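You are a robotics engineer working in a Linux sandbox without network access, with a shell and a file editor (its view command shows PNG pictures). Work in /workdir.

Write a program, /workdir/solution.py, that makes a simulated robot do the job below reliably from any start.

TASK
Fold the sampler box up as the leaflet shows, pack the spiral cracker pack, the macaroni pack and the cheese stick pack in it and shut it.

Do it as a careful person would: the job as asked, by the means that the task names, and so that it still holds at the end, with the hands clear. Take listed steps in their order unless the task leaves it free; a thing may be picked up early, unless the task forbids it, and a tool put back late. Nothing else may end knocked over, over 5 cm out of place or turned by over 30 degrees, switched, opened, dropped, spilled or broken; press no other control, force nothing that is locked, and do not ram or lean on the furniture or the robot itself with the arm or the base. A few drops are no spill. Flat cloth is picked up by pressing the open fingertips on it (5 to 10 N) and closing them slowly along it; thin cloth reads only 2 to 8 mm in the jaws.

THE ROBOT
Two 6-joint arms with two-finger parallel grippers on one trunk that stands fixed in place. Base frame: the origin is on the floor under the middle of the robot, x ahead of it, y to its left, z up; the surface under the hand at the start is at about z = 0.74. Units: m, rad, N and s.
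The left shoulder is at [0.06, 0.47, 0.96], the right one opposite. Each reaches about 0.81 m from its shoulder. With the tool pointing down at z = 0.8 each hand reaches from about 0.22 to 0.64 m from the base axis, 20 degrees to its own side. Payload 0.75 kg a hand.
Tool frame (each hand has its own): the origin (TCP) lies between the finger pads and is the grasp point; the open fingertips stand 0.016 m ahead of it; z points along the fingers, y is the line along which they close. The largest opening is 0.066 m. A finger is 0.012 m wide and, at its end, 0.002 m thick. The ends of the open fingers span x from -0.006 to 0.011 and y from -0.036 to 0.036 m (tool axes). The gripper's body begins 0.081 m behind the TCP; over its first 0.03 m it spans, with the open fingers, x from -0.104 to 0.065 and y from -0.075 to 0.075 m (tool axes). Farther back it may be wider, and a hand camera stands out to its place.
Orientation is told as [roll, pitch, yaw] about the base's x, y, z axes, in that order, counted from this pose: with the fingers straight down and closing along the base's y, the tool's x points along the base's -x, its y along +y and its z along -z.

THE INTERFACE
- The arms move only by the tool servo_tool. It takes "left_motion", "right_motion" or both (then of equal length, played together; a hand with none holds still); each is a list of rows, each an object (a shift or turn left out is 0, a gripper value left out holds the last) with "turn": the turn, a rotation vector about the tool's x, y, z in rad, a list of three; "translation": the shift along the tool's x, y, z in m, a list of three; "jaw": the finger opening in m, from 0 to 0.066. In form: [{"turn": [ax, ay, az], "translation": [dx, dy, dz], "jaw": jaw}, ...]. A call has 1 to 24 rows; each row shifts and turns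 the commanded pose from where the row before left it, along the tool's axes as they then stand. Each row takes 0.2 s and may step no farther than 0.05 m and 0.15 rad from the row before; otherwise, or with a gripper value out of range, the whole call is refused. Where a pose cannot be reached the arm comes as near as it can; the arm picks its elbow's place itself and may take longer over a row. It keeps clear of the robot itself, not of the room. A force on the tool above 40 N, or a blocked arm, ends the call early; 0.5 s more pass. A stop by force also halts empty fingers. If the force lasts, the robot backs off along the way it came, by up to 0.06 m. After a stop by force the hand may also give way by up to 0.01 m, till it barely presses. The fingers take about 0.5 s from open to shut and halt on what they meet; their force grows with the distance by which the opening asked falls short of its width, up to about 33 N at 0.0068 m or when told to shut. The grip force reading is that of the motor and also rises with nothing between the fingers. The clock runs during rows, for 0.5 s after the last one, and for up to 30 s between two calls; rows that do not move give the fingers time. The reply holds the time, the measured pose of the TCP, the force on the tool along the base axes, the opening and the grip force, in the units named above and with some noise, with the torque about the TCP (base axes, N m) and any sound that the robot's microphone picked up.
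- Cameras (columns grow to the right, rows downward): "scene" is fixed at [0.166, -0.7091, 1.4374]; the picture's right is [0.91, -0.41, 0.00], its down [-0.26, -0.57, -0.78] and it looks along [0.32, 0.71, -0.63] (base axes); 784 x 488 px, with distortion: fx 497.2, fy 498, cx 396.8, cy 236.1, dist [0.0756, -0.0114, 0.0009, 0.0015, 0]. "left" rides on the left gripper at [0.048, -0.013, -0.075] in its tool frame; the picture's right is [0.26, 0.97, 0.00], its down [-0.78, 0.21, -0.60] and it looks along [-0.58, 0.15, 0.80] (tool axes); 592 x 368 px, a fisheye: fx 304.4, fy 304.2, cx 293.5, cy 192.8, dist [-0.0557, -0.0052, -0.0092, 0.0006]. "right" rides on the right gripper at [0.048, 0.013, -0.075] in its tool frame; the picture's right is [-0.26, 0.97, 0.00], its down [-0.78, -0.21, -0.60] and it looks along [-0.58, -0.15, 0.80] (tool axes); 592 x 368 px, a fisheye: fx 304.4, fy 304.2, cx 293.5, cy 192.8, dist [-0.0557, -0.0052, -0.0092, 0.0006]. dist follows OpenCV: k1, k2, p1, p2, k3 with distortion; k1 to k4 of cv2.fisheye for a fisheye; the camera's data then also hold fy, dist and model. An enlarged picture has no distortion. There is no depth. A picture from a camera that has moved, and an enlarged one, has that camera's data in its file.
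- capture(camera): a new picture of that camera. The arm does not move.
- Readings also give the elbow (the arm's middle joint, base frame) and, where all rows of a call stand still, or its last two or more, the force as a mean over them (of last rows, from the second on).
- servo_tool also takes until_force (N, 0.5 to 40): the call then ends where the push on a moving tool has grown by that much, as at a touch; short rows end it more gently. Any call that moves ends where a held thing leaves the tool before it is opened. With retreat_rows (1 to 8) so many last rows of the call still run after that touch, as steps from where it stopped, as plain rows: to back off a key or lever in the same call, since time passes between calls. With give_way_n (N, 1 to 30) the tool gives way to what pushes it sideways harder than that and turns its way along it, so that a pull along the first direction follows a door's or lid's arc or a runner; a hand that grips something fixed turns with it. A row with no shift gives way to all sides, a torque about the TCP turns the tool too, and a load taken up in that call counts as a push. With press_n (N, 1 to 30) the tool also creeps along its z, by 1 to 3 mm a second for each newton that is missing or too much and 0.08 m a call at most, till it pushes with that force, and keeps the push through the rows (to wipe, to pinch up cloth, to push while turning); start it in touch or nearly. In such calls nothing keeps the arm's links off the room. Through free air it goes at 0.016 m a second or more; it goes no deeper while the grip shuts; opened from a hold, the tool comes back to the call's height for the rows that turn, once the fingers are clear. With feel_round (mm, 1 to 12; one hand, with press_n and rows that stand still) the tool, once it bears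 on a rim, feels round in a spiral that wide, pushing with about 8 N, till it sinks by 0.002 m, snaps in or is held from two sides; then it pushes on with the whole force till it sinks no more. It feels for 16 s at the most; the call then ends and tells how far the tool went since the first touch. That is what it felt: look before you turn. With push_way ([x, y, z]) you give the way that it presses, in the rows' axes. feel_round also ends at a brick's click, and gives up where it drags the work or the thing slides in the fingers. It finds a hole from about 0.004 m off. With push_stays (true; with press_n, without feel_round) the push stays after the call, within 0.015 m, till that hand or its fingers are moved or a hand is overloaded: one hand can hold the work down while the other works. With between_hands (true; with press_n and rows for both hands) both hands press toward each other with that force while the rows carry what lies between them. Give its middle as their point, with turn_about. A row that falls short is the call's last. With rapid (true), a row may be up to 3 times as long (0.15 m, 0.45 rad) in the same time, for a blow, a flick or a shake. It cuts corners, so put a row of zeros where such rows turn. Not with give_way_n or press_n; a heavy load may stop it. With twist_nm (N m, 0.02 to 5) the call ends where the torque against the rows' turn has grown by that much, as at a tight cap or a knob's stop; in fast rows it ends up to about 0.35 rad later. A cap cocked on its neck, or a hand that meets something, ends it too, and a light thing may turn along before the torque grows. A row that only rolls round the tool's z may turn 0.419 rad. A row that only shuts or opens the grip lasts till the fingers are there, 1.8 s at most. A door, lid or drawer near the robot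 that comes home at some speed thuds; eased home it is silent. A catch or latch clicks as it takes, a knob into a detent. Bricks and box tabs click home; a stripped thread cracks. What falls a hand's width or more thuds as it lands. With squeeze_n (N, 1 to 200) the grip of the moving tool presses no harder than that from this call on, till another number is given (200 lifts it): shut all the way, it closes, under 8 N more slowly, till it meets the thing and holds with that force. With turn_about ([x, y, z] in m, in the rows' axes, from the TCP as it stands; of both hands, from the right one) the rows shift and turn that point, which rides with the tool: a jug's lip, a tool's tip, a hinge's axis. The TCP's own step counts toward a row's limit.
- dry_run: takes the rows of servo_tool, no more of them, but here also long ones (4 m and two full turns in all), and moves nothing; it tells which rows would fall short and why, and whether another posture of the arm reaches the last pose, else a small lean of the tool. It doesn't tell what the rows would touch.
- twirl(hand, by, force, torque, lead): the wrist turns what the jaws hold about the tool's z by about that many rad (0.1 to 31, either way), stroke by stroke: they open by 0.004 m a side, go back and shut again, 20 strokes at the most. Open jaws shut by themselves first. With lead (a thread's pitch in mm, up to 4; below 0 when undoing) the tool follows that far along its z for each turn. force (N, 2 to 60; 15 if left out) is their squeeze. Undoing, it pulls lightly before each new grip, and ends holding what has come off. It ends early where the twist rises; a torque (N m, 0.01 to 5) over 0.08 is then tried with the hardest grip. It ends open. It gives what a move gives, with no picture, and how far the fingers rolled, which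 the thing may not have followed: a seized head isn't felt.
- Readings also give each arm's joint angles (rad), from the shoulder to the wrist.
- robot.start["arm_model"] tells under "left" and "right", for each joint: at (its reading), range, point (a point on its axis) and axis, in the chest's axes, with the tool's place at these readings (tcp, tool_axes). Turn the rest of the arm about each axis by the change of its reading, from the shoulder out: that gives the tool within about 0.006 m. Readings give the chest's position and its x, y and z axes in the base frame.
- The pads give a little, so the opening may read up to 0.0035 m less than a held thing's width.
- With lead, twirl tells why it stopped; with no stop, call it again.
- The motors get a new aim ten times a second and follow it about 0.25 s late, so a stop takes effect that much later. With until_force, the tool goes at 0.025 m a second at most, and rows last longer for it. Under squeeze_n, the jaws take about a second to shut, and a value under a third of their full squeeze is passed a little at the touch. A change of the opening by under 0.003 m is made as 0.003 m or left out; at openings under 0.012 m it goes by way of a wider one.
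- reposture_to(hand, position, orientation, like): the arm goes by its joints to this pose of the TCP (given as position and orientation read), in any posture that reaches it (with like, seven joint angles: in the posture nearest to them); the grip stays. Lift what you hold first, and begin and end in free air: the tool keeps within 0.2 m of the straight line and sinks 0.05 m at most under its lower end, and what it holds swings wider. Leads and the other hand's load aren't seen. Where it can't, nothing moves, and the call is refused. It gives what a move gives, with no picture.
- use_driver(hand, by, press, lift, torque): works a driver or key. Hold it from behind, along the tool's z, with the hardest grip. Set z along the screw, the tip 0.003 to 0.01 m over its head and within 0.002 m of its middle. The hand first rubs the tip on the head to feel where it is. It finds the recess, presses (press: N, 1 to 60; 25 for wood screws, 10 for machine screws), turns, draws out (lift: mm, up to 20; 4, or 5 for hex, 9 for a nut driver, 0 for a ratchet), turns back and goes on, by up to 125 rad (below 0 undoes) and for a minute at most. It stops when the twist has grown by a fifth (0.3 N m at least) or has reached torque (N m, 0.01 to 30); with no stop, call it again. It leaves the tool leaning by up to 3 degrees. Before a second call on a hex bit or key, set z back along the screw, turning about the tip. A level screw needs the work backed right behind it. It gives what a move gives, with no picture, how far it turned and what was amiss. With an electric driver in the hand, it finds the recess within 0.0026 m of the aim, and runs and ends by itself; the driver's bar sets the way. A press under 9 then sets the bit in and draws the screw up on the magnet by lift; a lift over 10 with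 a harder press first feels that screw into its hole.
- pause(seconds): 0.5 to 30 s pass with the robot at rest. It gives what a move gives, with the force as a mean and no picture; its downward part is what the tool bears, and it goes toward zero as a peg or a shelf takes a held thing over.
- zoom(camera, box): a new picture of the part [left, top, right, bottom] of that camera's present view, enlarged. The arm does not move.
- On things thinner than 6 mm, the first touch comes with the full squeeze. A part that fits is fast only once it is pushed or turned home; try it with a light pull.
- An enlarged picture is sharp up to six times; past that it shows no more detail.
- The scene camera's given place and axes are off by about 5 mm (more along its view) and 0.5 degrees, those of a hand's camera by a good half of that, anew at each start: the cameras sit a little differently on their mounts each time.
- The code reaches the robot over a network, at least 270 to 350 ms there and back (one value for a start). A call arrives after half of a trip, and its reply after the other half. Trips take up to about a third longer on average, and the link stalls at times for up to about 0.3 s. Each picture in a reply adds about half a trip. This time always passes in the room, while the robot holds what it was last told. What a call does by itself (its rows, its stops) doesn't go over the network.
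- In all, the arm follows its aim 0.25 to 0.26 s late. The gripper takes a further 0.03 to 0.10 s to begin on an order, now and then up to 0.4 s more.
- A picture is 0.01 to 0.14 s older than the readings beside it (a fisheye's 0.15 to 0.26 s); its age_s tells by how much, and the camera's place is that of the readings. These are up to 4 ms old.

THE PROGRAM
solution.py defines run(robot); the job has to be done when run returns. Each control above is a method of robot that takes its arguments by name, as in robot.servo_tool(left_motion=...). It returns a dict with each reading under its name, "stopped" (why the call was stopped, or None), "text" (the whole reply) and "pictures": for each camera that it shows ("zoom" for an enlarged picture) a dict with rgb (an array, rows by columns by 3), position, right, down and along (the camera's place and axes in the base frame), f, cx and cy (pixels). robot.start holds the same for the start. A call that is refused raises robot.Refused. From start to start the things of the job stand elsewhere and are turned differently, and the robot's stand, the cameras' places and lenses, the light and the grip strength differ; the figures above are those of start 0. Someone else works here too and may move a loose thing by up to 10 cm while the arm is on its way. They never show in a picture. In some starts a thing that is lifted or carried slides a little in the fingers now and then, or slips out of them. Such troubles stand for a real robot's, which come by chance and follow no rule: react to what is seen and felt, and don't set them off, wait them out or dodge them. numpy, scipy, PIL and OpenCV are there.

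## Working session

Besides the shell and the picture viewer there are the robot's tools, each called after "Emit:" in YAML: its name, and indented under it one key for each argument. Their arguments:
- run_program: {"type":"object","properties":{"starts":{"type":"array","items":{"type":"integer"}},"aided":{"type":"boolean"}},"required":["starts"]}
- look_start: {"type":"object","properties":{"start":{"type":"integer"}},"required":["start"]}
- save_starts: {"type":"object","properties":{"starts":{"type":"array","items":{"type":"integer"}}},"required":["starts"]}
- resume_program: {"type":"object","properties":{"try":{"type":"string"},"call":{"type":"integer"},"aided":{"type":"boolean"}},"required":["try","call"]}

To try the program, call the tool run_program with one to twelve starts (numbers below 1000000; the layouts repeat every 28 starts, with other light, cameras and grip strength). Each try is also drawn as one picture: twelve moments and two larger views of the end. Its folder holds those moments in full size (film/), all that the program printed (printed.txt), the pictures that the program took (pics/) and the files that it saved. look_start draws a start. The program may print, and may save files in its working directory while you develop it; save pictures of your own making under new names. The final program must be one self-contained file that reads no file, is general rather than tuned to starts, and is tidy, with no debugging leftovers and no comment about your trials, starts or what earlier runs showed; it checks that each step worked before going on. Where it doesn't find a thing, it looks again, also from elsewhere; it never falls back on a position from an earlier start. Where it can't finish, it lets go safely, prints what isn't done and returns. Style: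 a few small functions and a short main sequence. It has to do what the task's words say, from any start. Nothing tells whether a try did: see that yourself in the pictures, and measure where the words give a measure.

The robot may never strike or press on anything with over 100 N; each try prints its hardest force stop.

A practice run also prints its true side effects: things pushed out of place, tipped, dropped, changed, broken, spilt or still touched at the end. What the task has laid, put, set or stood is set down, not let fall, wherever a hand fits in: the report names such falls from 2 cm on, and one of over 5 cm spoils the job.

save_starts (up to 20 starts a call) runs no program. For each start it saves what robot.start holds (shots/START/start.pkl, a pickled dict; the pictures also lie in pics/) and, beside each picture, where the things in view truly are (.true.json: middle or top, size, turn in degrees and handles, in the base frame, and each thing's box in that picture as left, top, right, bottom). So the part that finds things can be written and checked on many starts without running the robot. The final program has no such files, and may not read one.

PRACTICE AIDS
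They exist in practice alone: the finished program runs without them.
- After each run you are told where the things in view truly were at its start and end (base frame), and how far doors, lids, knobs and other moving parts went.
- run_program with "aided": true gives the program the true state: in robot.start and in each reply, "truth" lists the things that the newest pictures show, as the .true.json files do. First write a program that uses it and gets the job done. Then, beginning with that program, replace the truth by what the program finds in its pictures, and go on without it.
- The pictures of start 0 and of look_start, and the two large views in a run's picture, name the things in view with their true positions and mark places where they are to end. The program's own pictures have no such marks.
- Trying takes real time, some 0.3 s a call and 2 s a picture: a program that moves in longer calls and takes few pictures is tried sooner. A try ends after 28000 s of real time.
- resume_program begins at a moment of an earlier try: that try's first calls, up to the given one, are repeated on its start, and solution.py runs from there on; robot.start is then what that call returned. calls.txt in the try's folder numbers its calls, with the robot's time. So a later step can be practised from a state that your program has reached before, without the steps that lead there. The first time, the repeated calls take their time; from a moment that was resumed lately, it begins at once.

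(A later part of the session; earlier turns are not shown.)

```bash
cd /workdir && cat src/3_vision.py
```

```text
# ---------------------------------------------------------------------------------------------- pictures

CARD = vec(0.27, -0.17)  # the card's chroma less the table's
WHITE = vec(0.1, 0.08)
ERROR_SPREAD = np.repeat([0.06, 0.004, 0.01, 0.003, 0.002, 0.005], [6, 3, 2, 1, 3, 3])


def chroma(rgb):
    """Log red and blue over green, which shading leaves unchanged."""
    rgb = rgb.astype(np.float32) + 1
    return np.log(rgb[..., [0, 2]] / rgb[..., 1:2])


def table_colour(rgb):
    """The table's chroma and brightness, from a picture that shows both table and card."""
    rgb = cv2.blur(rgb, (5, 5))
    rgb = rgb[(rgb[..., 1] > 70) & (rgb.max(2) < 245)]
    tints = chroma(rgb)
    counts, reds, blues = np.histogram2d(*tints.T, bins=100, range=[[-0.4, 0.6], [-0.8, 0.2]])
    counts = cv2.GaussianBlur(counts, (0, 0), 1.5)
    pairs = counts[:-27, 17:] * np.sqrt(counts[27:, :-17])
    i, j = np.unravel_index(pairs.argmax(), pairs.shape)
    distance = norm(tints - vec(reds[i], blues[j + 17]) - 0.005, axis=1)
    return np.median(np.c_[tints, rgb[:, 1]][distance < max(0.04, distance.min() + 0.01)], 0)


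def sample(image, pixels):
    flat = pixels.reshape(-1, 2).astype(np.float32)
    rows = np.resize(flat, (len(flat) // 1000 + 1, 1000, 2))
    return cv2.remap(image, rows, None, cv2.INTER_LINEAR).ravel()[:len(flat)].reshape(pixels.shape[:-1])


def shrunk(mask, pixels):
    """A mask shrunk or, for a negative number, grown by that many pixels."""
    return (cv2.erode if pixels > 0 else cv2.dilate)(mask, np.ones((2 * abs(pixels) + 1,) * 2, np.uint8))


class View:
    """A new picture from an arm's camera or, with no arm, from the scene camera."""

    def __init__(self, rig, arm=None):
        name = arm.name if arm else 'scene'
        self.lens = rig.robot.capture(camera=name)['pictures'][name]
        self.arm, self.rgb = arm, self.lens['rgb']
        self.given = rigid(self.lens['position'], np.transpose([self.lens[k] for k in ('right', 'down', 'along')]))
        if arm:
            self.q, self.mount = arm.q, inv(arm.reading) @ self.given
        self.pose = self.camera(arm.errors if arm else np.zeros(6))
        self.blank_out(rig)
        self.paint(rig.colours[name] if name in rig.colours else table_colour(self.rgb))

    def blank_out(self, rig):
        """Mask what could pass for card or for table: a pack in the hand, the table's rim, the leaflet's drawings."""
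        keep, self.trust = np.ones_like(self.rgb), np.ones(self.rgb.shape[:2], np.float32)
        if self.arm and self.arm.load is not None:
            outline = cv2.convexHull(np.int32(self.project(apply(self.arm.tip(), self.arm.load))))
            keep = shrunk(cv2.fillConvexPoly(keep, outline, (0, 0, 0)), 8)
        if rig.colours:
            cv2.fillPoly(keep, [self.strip(rig.edge - 0.007, rig.edge + 0.006, rig.ends)], (0, 0, 0))
            self.trust = cv2.fillPoly(0.15 * self.trust, [self.strip(rig.edge - 0.1, rig.leaflet[0], rig.ends)], 1)
        self.rgb = self.rgb * keep

    def strip(self, near, far, ends):
        """The outline in the picture of the table's plane between two values of x."""
        corners = vec((near, ends[0], TABLE), (near, ends[1], TABLE), (far, ends[1], TABLE), (far, ends[0], TABLE))
        outline = np.linspace(corners, np.roll(corners, -1, 0), 130, axis=1).reshape(-1, 3)
        return np.int32(np.round(self.project(outline)))

    def camera(self, errors):
        if self.arm is None:
            return nudge(self.given, errors)
        return self.arm.forward(self.q, errors)[0] @ nudge(self.mount, errors[12:])

    def paint(self, colour):
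        """Work out where the picture shows card, table and other lit things."""
        smooth, green = cv2.blur(self.rgb, (3, 3)), self.rgb[..., 1].astype(np.float32)
        tint, share = chroma(smooth) - colour[:2], CARD / (CARD @ CARD)
        along, across = tint @ share, np.abs(tint @ unit(vec(-CARD[1], CARD[0])))
        self.colour, self.tint, self.bright = colour, tint, smooth[..., 1] / colour[2]
        self.card = ((np.abs(along - 1.15) < 0.5) & (across < 0.1) & (self.bright > 0.25)).astype(np.float32)
        self.table = ((np.abs(along) < 0.3) & (across < 0.08) & (self.bright > 0.35)).astype(np.float32)
        self.white = (norm(tint - WHITE, axis=2) < 0.15) & (self.bright > 0.8)
        count, parts = cv2.connectedComponents(np.uint8(shrunk(np.maximum(self.table, self.white), 1)))
        open_table = np.bincount(parts[shrunk(self.table, 4) > 0], minlength=count) > 200
        self.backdrop = shrunk(np.float32(open_table[parts]), -1)  # the table and the leaflet, but no label or logo
        self.votes = self.card * self.trust - self.backdrop
        self.green = cv2.GaussianBlur(green, (0, 0), 0.7)
        self.brown = cv2.GaussianBlur(((chroma(self.rgb) - colour[:2]) @ share * green).astype(np.float32), (0, 0), 0.7)

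    def project(self, points, pose=None):
        pose, k = self.pose if pose is None else pose, self.lens['dist']
        x, y, z = np.moveaxis(apply(inv(pose), points), -1, 0)
        r = np.hypot(x, y) + 1e-12
        if self.lens['model'] == 'fisheye':
            angle = np.minimum(np.arctan2(r, z), 1.4)
            scale = angle * np.polyval([k[3], k[2], k[1], k[0], 1], angle ** 2) / r
            x, y = x * scale, y * scale
        else:
            x, y = x / np.maximum(z, r / 2), y / np.maximum(z, r / 2)
            r2 = x * x + y * y
            scale = np.polyval([k[4], k[1], k[0], 1], r2)
            x, y = (x * scale + 2 * k[2] * x * y + k[3] * (r2 + 2 * x * x),
                    y * scale + 2 * k[3] * x * y + k[2] * (r2 + 2 * y * y))
        return np.stack([self.lens['f'] * x + self.lens['cx'], self.lens['fy'] * y + self.lens['cy']], -1)

    def millimetre(self, points):
        """How many pixels a millimetre takes up at each of these points."""
        return self.lens['f'] * 0.001 / norm(points - self.pose[:3, 3], axis=1, keepdims=True)

    def at(self, image, points):
        return sample(image, self.project(points))

    def shadow(self, place, angles, names):
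        """Where the picture would show these panels."""
        mask = np.zeros(self.green.shape, np.uint8)
        for name in names:
            for face in (0, 3):
                pixels = self.project(apply(panel_pose(place, angles, name), RIMS[name][0] + face * Z))
                cv2.fillPoly(mask, [np.round(pixels * 16).astype(np.int32)], 1, shift=4)
        return mask.astype(np.float32)

    def contour(self, place, angles, names):
        """Those points of these panels' rims that have no card behind them, with their tangents and panels."""
        behind, points, tangents, owners = self.shadow(place, angles, PANELS), [], [], []
        for name in names:
            T, (flat, normals, clear) = panel_pose(place, angles, name), RIMS[name]
            eye = apply(inv(T), self.pose[:3, 3])
            cut_shows = ((eye - flat) * normals).sum(1, keepdims=True) > 0
            P = apply(T, flat + Z * (1.5 + np.sign(eye[2] - 1.5) * (1.5 - 2 * cut_shows)))
            N = normals @ T[:3, :3].T * 1000
            along = np.cross(T[:3, 2] * 1000, N)
            pixels, outward, _ = self.edge_frames(P, along, N)
            free = sum(sample(behind, pixels + outward * (2 + self.millimetre(P) * d)) for d in (1.2, 3, 6)) == 0
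            keep = clear & free & ((pixels > 12) & (pixels + 12 < self.green.shape[::-1])).all(1)
            points += list(P[keep])
            tangents += list(np.c_[along, N][keep])
            owners += [name] * keep.sum()
        return np.reshape(points, (-1, 3)), np.reshape(tangents, (-1, 6)), np.array(owners)

    def edge_frames(self, points, tangents, normals):
        """Edge points in the picture, with unit vectors across (outward) and along the edge."""
        pixels = self.project(points)
        along = self.project(points + tangents * 1e-3) - pixels
        along /= norm(along, axis=1)[:, None] + 1e-9
        across = along[:, ::-1] * (1, -1)
        outward = self.project(points + normals * 1e-3) - pixels
        return pixels, across * np.sign((across * outward).sum(1))[:, None], along

    def edges(self, points, directions, reach):
        """Where card ends near each point: the pixels, their outward normals, and which were found."""
        pixels, outward, along = self.edge_frames(points, directions[:, :3], directions[:, 3:])
        offsets = np.arange(-reach - 8, reach + 8.1, 0.5)
        lines = pixels[:, None] + outward[:, None] * offsets[:, None]
        brown = sum(sample(self.brown, lines + along[:, None] * k) for k in (-1, 0, 1)) / 3
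        green = sample(self.green, lines)
        share, i = brown / np.maximum(green, 30), np.arange(16, len(offsets) - 16)
        card = (np.abs(share[:, i - 6] - 1.05) < 0.4) & (np.abs(share[:, i - 12] - 1.05) < 0.4) & (green[:, i - 8] > 35)
        table = (share[:, i + 12] < 0.45) & (np.maximum(green[:, i + 12], green[:, i + 16]) > 0.62 * green[:, i - 8])
        drop = brown[:, i - 2] - brown[:, i + 2]
        score = drop * (card & table) * (1 - 0.3 * np.abs(offsets[i]) / reach)
        n, best = np.arange(len(points)), np.clip(score.argmax(1), 1, len(i) - 2)
        before, peak, after = (drop[n, best + k] for k in (-1, 0, 1))
        offset = offsets[i][best] + 0.5 * np.clip((before - after) / (2 * (before - 2 * peak + after) - 1e-6), -1, 1)
        return pixels + outward * offset[:, None], outward, score[n, best] > 0.2 * green[n, i[best] - 8] + 1


def jacobian(function, x, step=1e-5):
    value = function(x)
    return value, np.column_stack([(function(x + e * step) - value) / step for e in np.eye(len(x))])


def robust_fit(misses, x, prior, reach, noise):
    """Least squares with outliers: the parameters, the data's information on them, and the misses that are left."""
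    for turn in range(5):
        miss, J = jacobian(misses, x)
        scale = max(0.4, reach * 0.7 ** turn)
        weight = 1 / (max(scale, noise) * (1 + (miss / scale) ** 2)) ** 2
        information = J.T @ (J * weight[:, None])
        x = x - np.linalg.solve(information + np.diag(prior ** -2), J.T @ (weight * miss) + x / prior ** 2)
    return x, information, misses(x)


def best_run(scores):
    """The sum, start and end of the stretch of scores that has the greatest sum."""
    total = np.r_[0, np.cumsum(scores)]
    end = np.argmax(total - np.minimum.accumulate(total))
    start = np.argmin(total[:end + 1])
    return total[end] - total[start], start, end - 1


def measure_table(rig, views):
    """Find the table's near edge and its ends, and the foot of the leaflet that stands on it."""
    xs, ys = np.arange(0.1, 0.95, 0.002), np.arange(-0.8, 0.8, 0.004)
    cells = grid(xs, ys, [TABLE])[:, :, 0]
    table = sum(view.at(view.table, cells) for view in views)
    near = np.convolve(np.minimum(table.sum(1), 40) - 20, np.ones(220), 'valid').argmax()
    right = np.convolve(np.minimum(table[near:near + 220], 2).sum(0), np.ones(325), 'valid').argmax()
    rig.edge, rig.ends = xs[near], (ys[right], ys[right + 324])
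    top = np.minimum(1, table + sum(view.at(view.card, cells) for view in views))
    _, right, left, foot = max(best_run(top[i - 4] - top[i + 4] - 0.4) + (i,) for i in range(near + 150, near + 200))
    rig.leaflet = xs[foot], ys[right], ys[left]


def rough_place(views, place, angles, reach, turns):
    """The place, within reach of a given one and at one of these turns, at which the box best covers the card."""
    size, eye, best = 0.004, views[0].pose[:3, 3], []
    steps = np.arange(-int(reach / size) - 95, int(reach / size) + 96) * size
    cells = grid(place[0] + steps, place[1] + steps, [TABLE + 0.003])[:, :, 0]
    votes = sum(view.at(view.votes, cells) for view in views)
    for yaw in place[2] + radians(turns):
        shape = np.zeros((191, 191), np.float32)
        for name in PANELS:
            rays = apply(panel_pose((*place[:2], yaw), angles, name), RIMS[name][0]) - eye
            outline = (eye + rays * (TABLE - eye[2]) / np.minimum(rays[:, 2:], -0.03))[:, :2] - place[:2]
            cv2.fillPoly(shape, [np.round((outline[:, ::-1] / size + 95) * 16).astype(np.int32)], 1, shift=4)
        match = cv2.matchTemplate(votes, 2 * shape - shrunk(shape, -8), cv2.TM_CCORR)
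        best.append((match.max(), *cells[95:-95, 95:-95].reshape(-1, 3)[match.argmax(), :2], yaw))
    return vec(*max(best)[1:])


def fit_camera(rig, view, reaches, spread=(0.02, 0.1)):
    """The camera's pose in the flat blank's frame, as its outline gives it, and that pose's weight; or None."""
    for reach in reaches:
        points, directions, _ = view.contour(rig.place, rig.angles, PANELS)
        if len(points) < 25:
            return None
        pixels, outward, found = view.edges(points, directions, reach)
        if found.sum() < 25:
            return None
        misses = lambda x: ((view.project(points, nudge(view.pose, x)) - pixels) * outward).sum(1)[found]
        step, information, left = robust_fit(misses, np.zeros(6), np.repeat(spread, 3), reach / 5, 0.4)
        view.pose = nudge(view.pose, step)
    if (np.abs(left) < 0.8).sum() < max(25, 0.6 * len(left)):
        return None
    R = np.kron(np.eye(2), rig.box[:3, :3])
    scatter = inv(information / 3 + np.diag(np.repeat(spread, 3) ** -2) / 100) + np.diag(np.repeat([2e-4, 1e-3], 3) ** 2)
    return inv(rig.box) @ view.pose, R.T @ inv(scatter) @ R


def adjust(rig, fits):
    """Find the arms' errors and the blank's place that best explain the fitted camera poses; return the misfits."""
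    slots = {rig.left: np.arange(18), rig.right: np.arange(18, 36), None: np.arange(36, 42)}
    prior = np.diag(np.r_[ERROR_SPREAD, ERROR_SPREAD, [0.007] * 6, [1e3] * 3] ** -2)
    x, misfits = np.r_[rig.left.errors, rig.right.errors, np.zeros(6), rig.place], {}
    for turn in range(6):
        H, gradient = prior.copy(), prior @ x
        for view, (pose, weight) in fits.items():
            used = np.r_[slots[view.arm], 42:45]
            miss, J = jacobian(lambda y: gap(inv(lying(y[-3:])) @ view.camera(y[:-3]), pose), x[used], 1e-6)
            misfits[view] = miss @ weight @ miss
            weight = weight / (1 + misfits[view] / (20 * 10 ** max(0, 3 - turn)))
            H[np.ix_(used, used)] += J.T @ weight @ J
            gradient[used] += J.T @ weight @ miss
        x = x - np.linalg.solve(H, gradient)
    rig.left.errors, rig.right.errors, rig.place = x[:18], x[18:36], x[42:]
    for view in fits:
        view.pose = view.camera(x[slots[view.arm]])
    return misfits


def search_angles(views, place, angles, doubts):
    """The crease angles, within their doubts, at which the box best covers the card that the views show."""
    found = dict(angles)
    for name in [name for name in CREASES if doubts[name] > 5] * 2:
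        moving = [panel for panel in PANELS if name in chain(panel)]
        still = set(PANELS).difference(moving)
        votes = [view.votes * (1 - view.shadow(place, found, still)) for view in views]

        def score(option):
            shadows = [view.shadow(place, option, moving) for view in views]
            return sum(map(np.vdot, votes, shadows)) - 10 * abs(option[name] - angles[name])

        tried = range(-48 if 'ear' in name else 0, 115, 3)
        options = [{**found, name: angle} for angle in tried if abs(angle - angles[name]) < 3 * doubts[name]]
        if name == 'back wall' and doubts['lid'] > 5:
            options += [{**option, 'lid': angle, 'flap': 56} for option in options for angle in (0, 20, 45)]
        found = max(options, key=score)
    return found


def fit_outline(views, place, angles, names, prior):
    """Fit the place and the creases to the rims of these panels.

    Returns both, the doubts that remain on them, and the number of rim points that lie on edges.
    """
    x = np.zeros(len(prior))
    for reach in (12, 6, 3, 3):
        edges, start = [], x
        for view in views:
            points, directions, owners = view.contour(place, angles, names)
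            if len(points):
                size = view.millimetre(points)
                pixels, outward, found = view.edges(points, directions, round(reach * np.median(size)) + 1)
                motions = point_motions(place, angles, points[found], owners[found])
                edges.append((view, points[found], motions, pixels[found], (outward / size)[found]))
        if sum(len(edge[1]) for edge in edges) < 15:
            return place, angles, prior, 0

        def misses(x):
            return np.concatenate([((view.project(points + motions @ (x - start)) - pixels) * outward).sum(1)
                                   for view, points, motions, pixels, outward in edges])

        x, information, left = robust_fit(misses, start, prior, 0.7 * reach, 0.8)
        place = place + (x - start)[:3]
        angles = {name: angles[name] + turn for name, turn in zip(CREASES, (x - start)[3:])}
    doubts = np.sqrt(np.diag(inv(information + np.diag(prior ** -2))))
    return place, angles, doubts, (np.abs(left) < 1).sum()


def contradiction(views, place, angles):
    """The share of the box's visible outline that has card outside it or the backdrop inside it."""
    wrong = seen = 0
    for view in views:
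        shadow = view.shadow(place, angles, PANELS)
        inside, outside = shrunk(shadow, 4) - shrunk(shadow, 9), shrunk(shadow, -9) - shrunk(shadow, -4)
        wrong += np.vdot(inside, view.backdrop) + np.vdot(outside, shrunk(view.card * view.trust, 3))
        seen += np.vdot(inside + outside, view.backdrop + view.card) / 2
    return wrong / max(seen, 1)


def fit_from(rig, views, place, spread):
    """Fit the box from a first guess at its place: a score, the place, the angles, and the doubts on both."""
    prior = np.r_[spread, spread, 6 * spread, np.clip([rig.doubts[name] for name in CREASES], 1, 6)]
    sure = [name for name in PANELS if all(rig.doubts.get(crease, 0) <= 5 for crease in chain(name))]
    place = fit_outline(views, place, rig.angles, sure, prior)[0]
    angles = search_angles(views, place, rig.angles, rig.doubts)
    place, angles, doubts, matches = fit_outline(views, place, angles, PANELS, prior)
    wrong = contradiction(views, place, angles)
    DEBUG.append((matches, wrong, place, angles, doubts))
    return matches * (0.12 - wrong) if matches >= 20 else 0, place, angles, doubts


def fit_box(rig, views, guesses, spread):
    """Update the box's place and creases.  Returns the doubt that remains on the place, or None if they don't fit."""
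    DEBUG.clear()
    score, place, angles, doubts = max((fit_from(rig, views, guess, spread) for guess in guesses), key=lambda fit: fit[0])
    if score <= 0:
        return None
    rig.place = place
    for name, doubt in zip(CREASES, doubts[3:]):
        if rig.doubts[name] > 1:
            rig.angles[name], rig.doubts[name] = angles[name], max(doubt, 1.5)
    return max(doubts[:3] * (1, 1, 0.15))


DEBUG = []


def point_motions(place, angles, points, owners):
    """How points on the panels move with the box's x, y and yaw and with each crease's angle."""
    motions = [np.tile(U, (len(points), 1)), np.tile(V, (len(points), 1)), np.cross(Z, points - lying(place)[:3, 3])]
    for name in CREASES:
        (_, point, axis, _), T = PANELS[name], panel_pose(place, angles, name)
        turned = np.cross(T[:3, :3] @ vec(*axis, 0) * 1000, points - apply(T, vec(*point, 1.5))) * radians(1)
        motions.append(turned * np.array([name in chain(owner) for owner in owners])[:, None])
    return np.stack(motions, -1)


def label_templates(size):
    """Templates, in cells of that many millimetres, for a label's band, its white patch and its surroundings."""
    u, v = np.meshgrid(np.arange(-18, 19, size), np.arange(-51, 52, size), indexing='ij')
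    band, patch = np.abs(v) < 24, (np.abs(u) < 16.5) & (np.abs(v - 12.5) < 8.5)
    near = np.abs(v) < 33
    share = lambda mask: mask.astype(np.float32) / mask.sum()
    return share(band & ~patch) - share(patch | near & ~band) / 2, share(patch) - share(near & ~patch) / 2, share(~band)


def fit_pack(rig, view, name):
    """The pose of a pack, by the label on its top, or None if the view does not show it."""
    colour, slack, brightest = LABELS[name]
    band = (norm(view.tint - colour, axis=2) < slack) & (0.12 < view.bright) & (view.bright < brightest)
    masks = np.float32([band, view.white > view.table * (view.bright < 1.15), (norm(view.tint, axis=2) > 0.8) & ~band])
    eye = view.pose[:3, 3]
    place = (*eye[:2], 0)
    for size, reach, turns in ((3, 300, np.arange(0, 360, 10)), (1, 60, np.arange(-9, 10, 1.5))):
        cells, best = grid(*[np.arange(-reach, reach + 1, size) / 1000] * 2, [0])[:, :, 0], []
        for yaw in place[2] + radians(turns):
            points = apply(lying((*place[:2], yaw), 0.028), cells)
            pixels = view.project(points)
            coloured, white, foreign = (cv2.filter2D(sample(mask, pixels), -1, template, borderType=0).clip(0)
                                        for mask, template in zip(masks, label_templates(size)))
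            steep = norm(points - eye, axis=2) < 1.6 * (eye[2] - TABLE - 0.028)
            on_table = (np.abs(points[..., :2] - (rig.edge + 0.22, np.mean(rig.ends))) < (0.2, 0.605)).all(-1)
            score = (np.sqrt(coloured * white) - 3 * foreign) * (steep & on_table)
            best.append((score.max(), *points.reshape(-1, 3)[score.argmax(), :2], yaw))
        score, *place = max(best)
    DEBUG[:] = score, lying(place)
    return lying(place) if score > 0.53 else None
```

```bash
cd /workdir && cat src/4_moves.py
```

```text
# ---------------------------------------------------------------------------------------------- looking

def viewpoint(arm, eye, target, roll):
    """The hand pose that has its camera at eye, with target in sight just beyond the fingertips."""
    gaze = axes(unit(vec(-0.44, 0.11 * arm.side, 0.9)), vec(0.26 * arm.side, 0.97, 0))
    R = axes(unit(target - eye), spin(roll) @ V) @ gaze.T
    return rigid(eye + R @ vec(-0.048, 0.013 * arm.side, 0.075 + TIP), R)


def look(arm, eye, target):
    """A view of target from eye or, where the arm does not get there, from nearer its own side."""
    lift(arm)
    things = arm.rig.things()
    for share in (0, 0.15, 0.3, 0.5):
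        spot = eye + share * (vec(0.33, 0.4 * arm.side, 1.05) - eye)
        poses = [viewpoint(arm, spot, target, roll) for roll in range(-180, 180, 30)]
        postures = [(arm.at_ease(T, 0.025, things=things), T) for T in poses]
        options = [(np.abs(q - arm.aim).max(), T) for q, T in postures if q is not None]
        if options:
            arm.travel(min(options, key=lambda option: option[0])[1], 66 if arm.load is None else None)
            break
    return View(arm.rig, arm)


def inspect(arm, eye=(0, 0, 250), target=(0, -30, 0)):
    """Look at the box, also from elsewhere, till its place is known."""
    rig, views, guess = arm.rig, [], arm.rig.place
    for aside in ((0, 0, 0), (-90, 40 * arm.side, 20), (60, 90 * arm.side, 0), (-40, -60 * arm.side, 60)):
        view = look(arm, *apply(lying(guess), np.array([vec(*eye) + aside, target]) / 1000))
        guess = rough_place([view], rig.place, rig.angles, 0.13, np.arange(-30, 31, 5))
        guess = rough_place([view], guess, rig.angles, 0.04, np.arange(-6, 7, 2))
        doubt = fit_box(rig, views + [view], (rig.place, guess), 0.01)
        if doubt is None:
            views = []
        elif doubt < 0.0016:
            return
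        else:
            views, guess = views + [view], rig.place
    rig.expect({name: rig.angles[name] for name in CREASES if rig.doubts[name] and name != 'wall top'})
    raise Trouble('the box cannot be made out')


def locate(arm):
    """Follow the box's small shifts from where the hand is, or else from above."""
    rig, believed, here = arm.rig, arm.rig.place, arm.tip(arm.aim)
    jaw = np.clip(arm.width, 0, 66) if arm.load is None else None
    if fit_box(rig, [View(rig, arm)], [rig.place], 0.0025) is None:
        inspect(arm)
        arm.travel(moved(here, max(0, 70 - 1000 * (here[2, 3] - TABLE))), jaw)
    require(np.abs((rig.place - believed) * (1, 1, 0.2)).max() < 0.012, 'the box has moved')


def check(arm, name, rest, eye, target, slack=22):
    """See that a crease has come to rest at about that angle."""
    inspect(arm, eye, target)
    require(abs(arm.rig.angles[name] - rest) < slack, f'the {name} stands at {arm.rig.angles[name]:.0f} degrees')
    arm.rig.expect({name: rest}, 1)


def calibration_poses(arm):
    """Eight views of the blank from postures that differ as much as they can."""
    rig, random, found = arm.rig, np.random.default_rng(0), []
    for _ in range(1500):
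        target = apply(rig.box, random.uniform((-0.03, -0.05, 0), (0.03, 0.08, 0)) - 0.12 * V * (arm.side < 0))
        eye = target + random.uniform((-0.2, -0.05, 0.17), (0.08, 0.25, 0.27)) * (1, arm.side, 1)
        T = viewpoint(arm, eye, target, random.uniform(-100, 100))
        q = arm.at_ease(T, 0.035) if T[2, 2] < -0.45 and T[2, 3] > TABLE + 0.075 else None
        if q is not None and abs(q[3]) < 1.3 and len(found) < 100:
            found.append((q * (2, 2, 1.5, 1.5, 1.5, 0.6), T))
        if len(found) == 100:
            break
    require(len(found) >= 8, 'the blank lies out of reach')
    chosen = [max(found, key=lambda option: option[1][2, 3])]
    while len(chosen) < 8:
        chosen.append(max(found, key=lambda option: min(norm(option[0] - q) for q, _ in chosen)))
    return [T for _, T in chosen]


def survey(rig):
    """Find the blank and the table, and calibrate both arms and their cameras on the blank's outline."""
    rig.left.errors, rig.right.errors = np.zeros((2, 18))
    views = [View(rig), View(rig, rig.left), View(rig, rig.right)]
    rig.play({arm: arm.plan([parked(arm)]) for arm in rig.arms})
    views.append(View(rig))
    rig.place = rough_place(views, vec(0.42, 0.05, 0), rig.angles, 0.32, np.arange(-60, 61, 3))
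    measure_table(rig, views)
    rig.leaflet = rig.edge + 0.335, -1, 1
    fits = {}

    def add(view, *reaches):
        fit = fit_camera(rig, view, reaches)
        if fit:
            fits[view] = fit
            adjust(rig, fits)

    for view in views[::3]:
        add(view, 10, 6, 4, 3)
    for arm in rig.arms:
        for T in calibration_poses(arm):
            with suppress(Trouble):  # a view from as near as the arm gets serves as well
                arm.travel(T, 66)
            add(View(rig, arm), 40, 25, 15, 8, 4, 3)
        park(arm)
    fits = {view: fit for view in fits for fit in [fit_camera(rig, view, (4, 3, 2), (0.003, 0.015))] if fit}
    misfits = adjust(rig, fits)
    good = {arm: [view for view in fits if view.arm is arm and misfits[view] < 40] for arm in rig.arms}
    require(min(map(len, good.values())) >= 6, 'the views of the blank do not agree')
    last = [View(rig, arm) for arm in rig.arms]
    for view in last:
        rig.colours[view.arm.name] = np.median([other.colour for other in good[view.arm]], 0)
        view.paint(rig.colours[view.arm.name])
    measure_table(rig, [view for view in fits if view.arm] + last)


def find_pack(rig, name):
    """Look where a pack was last seen, then all over the table."""
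    spots = [vec(rig.edge + x, y * side, TABLE) for y in (0.35, 0.12, 0.55) for x in (0.24, 0.1) for side in (1, -1)]
    if name in rig.packs:
        last = rig.packs[name][:3, 3]
        spots = [last] + sorted(spots, key=lambda spot: norm(spot - last))
    for spot in spots:
        arm = rig.left if spot[1] > 0 else rig.right
        park(arm.other)
        view = look(arm, spot + vec(-0.05, 0, 0.28), spot)
        found = {pack: fit_pack(rig, view, pack) for pack in LABELS}
        for pack, T in found.items():
            if T is not None and (pack == name or norm(gap(T, rig.packs.get(pack, T))[:3]) < 0.13):
                rig.packs[pack] = T
        if found[name] is not None:
            return
    raise Trouble(f'the {name} cannot be found')


# ---------------------------------------------------------------------------------------------- handling

def parked(arm):
    return rigid(vec(0.3, 0.42 * arm.side, 1.0), DOWN)


def lift(arm):
    """Stop pushing and rise above the walls."""
    here, arm.holds = arm.tip(), None
    if here[2, 3] < TABLE + 0.08:
        arm.go([here, moved(here, 95 - 1000 * (here[2, 3] - TABLE))])


def park(arm):
    if norm(gap(arm.tip(), parked(arm))[:3]) > 0.05:
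        lift(arm)
        arm.travel(parked(arm))


def bear(arm, T, force):
    """Press down at T with about that force; return the push that it takes."""
    push = force - 9
    arm.go([T, (T, None, push)])
    for _ in range(3):
        require(gap(T, arm.tip())[2] < 0.011, 'the fingers find nothing to press on')
        if force - arm.force[2] < 2.5:
            break
        push += min(force - arm.force[2], 8)
        arm.go([(T, None, push)])
    return push


def press(arm, T, force):
    arm.go([moved(T, 7)])
    arm.settle(2)
    bear(arm, T, force)


def hold(arm, v, slant, jaw=44, z=3.5, force=24):
    """Pin the box to the table with the open fingertips, at v on its centre line."""
    if arm.holds != v:
        spot = lambda: arm.rig.pose((0, v, z), lean(0, slant * arm.side), -U * arm.side)
        lift(arm)
        park(arm.other)
        arm.travel(moved(spot(), 70), jaw)
        locate(arm)
        press(arm, spot(), force)
        arm.holds = v


def close_on(arm, way, squeeze, name, widths=(1, 5)):
    """Shut the jaws along a way, wait till they have stopped, and see that they hold something that wide."""
    arm.go(way, squeeze_n=squeeze)
    for _ in range(3):
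        if arm.grip < 2 or arm.width > widths[1]:
            arm.rig.pause(0.6)
    require(widths[0] < arm.width < widths[1], f'the fingers missed the {name}')


def drag_spot(arm, ends):
    """A hand pose in the box's frame, on a panel that still lies flat, that is in reach at both ends of a drag."""
    rig = arm.rig
    if rig.packed:
        rows = [-110] if arm.side > 0 else [-250]
    else:
        rows = (-200, -160, -250) if arm.side < 0 else (160, 110, 40) if rig.angles['front wall'] < 10 else [-10]
    for roll, v, u in grid((0, 40, -40), rows, (0, 50, -50)).reshape(-1, 3):
        grip = rigid(vec(u, v, 3.5) / 1000, spin(roll) @ axes(lean(0, 15 * arm.side), -U * arm.side))
        if all((T @ grip)[0, 3] > rig.edge + 0.02 and arm.at_ease(moved(T @ grip, z), 0.02, 0) is not None
               for T in ends for z in (0, 70)):
            return grip
    raise Trouble('the box lies out of reach')


def drag(rig, goal):
    """Slide the box to the place goal under a fingertip of each hand."""
    for arm in rig.arms:
        park(arm)
    grips = {arm: drag_spot(arm, (rig.box, lying(goal))) for arm in rig.arms}
    for arm in rig.arms:
        arm.travel(moved(rig.box @ grips[arm], 70), 66)
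    locate(rig.right)
    spots = {arm: (rig.box @ grip, lying(goal) @ grip) for arm, grip in grips.items()}
    rig.play({arm: arm.plan([(moved(start, z), 0) for z in (70, 60, 40, 20, 7, 0)] + [(start, 0, 10)])
              for arm, (start, _) in spots.items()}, squeeze_n=200)
    plans = {}
    for arm, (start, end) in spots.items():
        push = np.clip(21 - 0.65 * arm.force[2], 5, 12) * (0.55 * unit(gap(end, start)[:3] + 1e-6) - Z)
        plans[arm] = arm.plan([(start, None, push * Z)] + [(end, None, push)] * 3, 10)
    rig.place = (rig.place + goal) / 2
    with suppress(Trouble):  # where a finger jams, the box has come only part of the way
        rig.play(plans)
        rig.place = goal
    rig.play({arm: arm.plan([arm.tip(), moved(arm.tip(), 90)]) for arm in rig.arms})
    park(rig.right)
    inspect(rig.left)


def bring_box(rig, nearest=0.372, farthest=0.41, inset=0.04, toward=0, slack=1):
    """See that the box lies square before the robot, its middle between these x and inset from the table's edge.

    Where the edge keeps it far out, it also goes toward the left or right hand, whichever has to reach across.
    """
    nearest = max(nearest, rig.edge + inset)
    farthest = max(farthest, nearest + 0.02)
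    middle = (nearest + farthest) / 2
    goal = vec(middle, WORK_Y + toward * max(0, middle - 0.4), 0)
    for _ in range(8):
        if (np.abs(rig.place - goal) < slack * vec(farthest - middle, 0.012, radians(3))).all():
            return
        clear_way(rig, goal)
        drag(rig, goal)
    raise Trouble('the box does not slide into place')


def make_room(rig, end, toward):
    """Bring the box to where a hand fits beside its far or near edge, with table under the fingers."""
    if end == 'far':
        farthest = min(0.393, rig.leaflet[0] - 0.175)
        bring_box(rig, min(0.372, farthest - 0.02), farthest, toward=1.5)
    else:
        bring_box(rig, 0.397, 0.43, inset=0.088, toward=toward)


class Crease:
    """The moves by which one hand raises a flat panel.  Points are (outward from the hinge, up)."""

    def __init__(self, arm, name, hinge, outward, length, y, slant=0):
        self.arm, self.rig, self.name, self.length = arm, arm.rig, name, length
        self.hinge, self.outward, self.upright = vec(*hinge, 0), outward, axes(lean(0, slant * arm.side), y)

    def outer(self, point, tilt=0, jaw=66):
        """The hand pose with the outer fingertip at point, tilted toward the hinge."""
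        R = rotation(np.cross(self.outward, Z) * radians(tilt))
        middle = self.hinge + self.outward * point[0] + Z * point[1] - R @ self.outward * jaw / 2
        return self.rig.box @ rigid(middle / 1000, R @ self.upright)

    def inner(self, point, tilt, jaw):
        return self.outer(vec(*point) + jaw * polar(tilt), tilt, jaw)

    def edge(self, angle, inset=0):
        """A point on the panel's underside, inset from its free edge."""
        return vec(0, 1.5) + polar(angle) * (self.length - inset) + polar(angle - 90) * 1.5

    def force(self, angle, newtons):
        along, up = polar(angle) * newtons
        return self.rig.box[:3, :3] @ (self.outward * along + Z * up)

    def felt_angle(self):
        T = inv(self.rig.box) @ self.arm.tip()
        finger = 1000 * T[:3, 3] + T[:3, 1] * np.sign(T[:3, 1] @ self.outward) * self.arm.width / 2 - self.hinge
        return np.degrees(np.arctan2(finger[2] - 1.5, finger @ self.outward)) + 1.5

    def pinch(self, top, tilt, inset):
        """Pin the card behind the crease, close the other finger on the panel's edge and roll the edge up."""
        arm, span = self.arm, self.length + inset - 1
        wide = min(66, span + 9)
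        at = lambda tilt, jaw, z=0: self.inner((-inset, 3.5 + z), tilt, jaw)
        arm.go([(at(tilt, wide, 20), wide), at(tilt, wide, 7)])
        arm.settle()
        push = bear(arm, at(tilt, wide), 28)
        arm.go([(at(tilt, span + slack), 0, push) for slack in (5, 2, 0, 0, 0)], squeeze_n=12)
        arm.go([(at(t, span - t / 10), 0, push) for t in (0, 3, 6, 10, 15, *range(20, top - 2, 6), top)])
        held, here, wide = arm.width > span - 15 and arm.grip > 2, arm.tip(), min(66, arm.width + 9)
        aside = here[:3, 1] * np.sign(here[:3, 1] @ self.rig.box[:3, :3] @ self.outward) * (wide - arm.width) / 2
        arm.go([(here, 0, arm.push / 2), (moved(here, 0, aside), wide, 2),
                *[(moved(here, z, aside), wide) for z in (2, 4, 12)], (moved(here, 20, aside), 66)])
        return held

    def break_in(self, tops, inset):
        """Pinch the panel up twice, so that a finger fits under its edge."""
        good = 0
        for tilt in (-2.3, -2.3, -1.5, -3, -2, -1, -2.3):
            good += self.pinch(tops[good], tilt, inset)
            self.rig.expect({self.name: 10 * good}, 5)
            locate(self.arm)
            if good == 2:
                return
        raise Trouble(f'the {self.name} slips out of the pinch')

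    def stand_up(self, tops=(24, 30), inset=8):
        """Lead the panel's edge along its arc with the outer finger till it stands upright."""
        arm = self.arm
        arm.travel(self.inner((-7, 70), 0, 66), 66)
        locate(arm)
        if self.rig.angles[self.name] < 28:
            self.break_in(tops, inset)
        start = min(self.rig.angles[self.name], 50)
        under = self.edge(start)[1] - 4 if start < 28 else 14
        arc = [t for t in (*np.arange(start + 4, 55, 5), 60, 70, 80, 90) if t > start]
        if self.rig.angles[self.name] < 62:
            arm.go([self.outer((self.length + 7, 40), 10), self.outer((self.length + 6, 9))])
            arm.settle()
            approach = self.length + 2, 4.5
        else:
            approach = self.edge(start) + (0, 30)
        self.rig.expect({self.name: 50})
        arm.go([self.outer(approach)] +
               [(self.outer(self.edge(t) - (0, np.interp(t, (55, 80), (under, 16)))), 66, self.force(180, 2 + 2 * (t < 65)))
                for t in (start, start, *arc)])

    def pushing(self, angle, newtons=0):
        return self.outer(self.edge(angle, 13), -4), 66, self.force(angle + 90, newtons)

    def ease_back(self, top):
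        self.arm.go([self.pushing(t) for t in np.linspace(top, 95, 4)] +
                    [self.outer(self.edge(80)), self.outer(self.edge(80) + (0, 30))])

    def take_as_handle(self, pose, squeeze):
        """Close the jaws on the upright panel, with the outer finger staying at pose(jaw)."""
        close_on(self.arm, [(pose(jaw), jaw) for jaw in (55, 44, 33, 22, 11, 3, 0, 0, 0)], squeeze, self.name)
```

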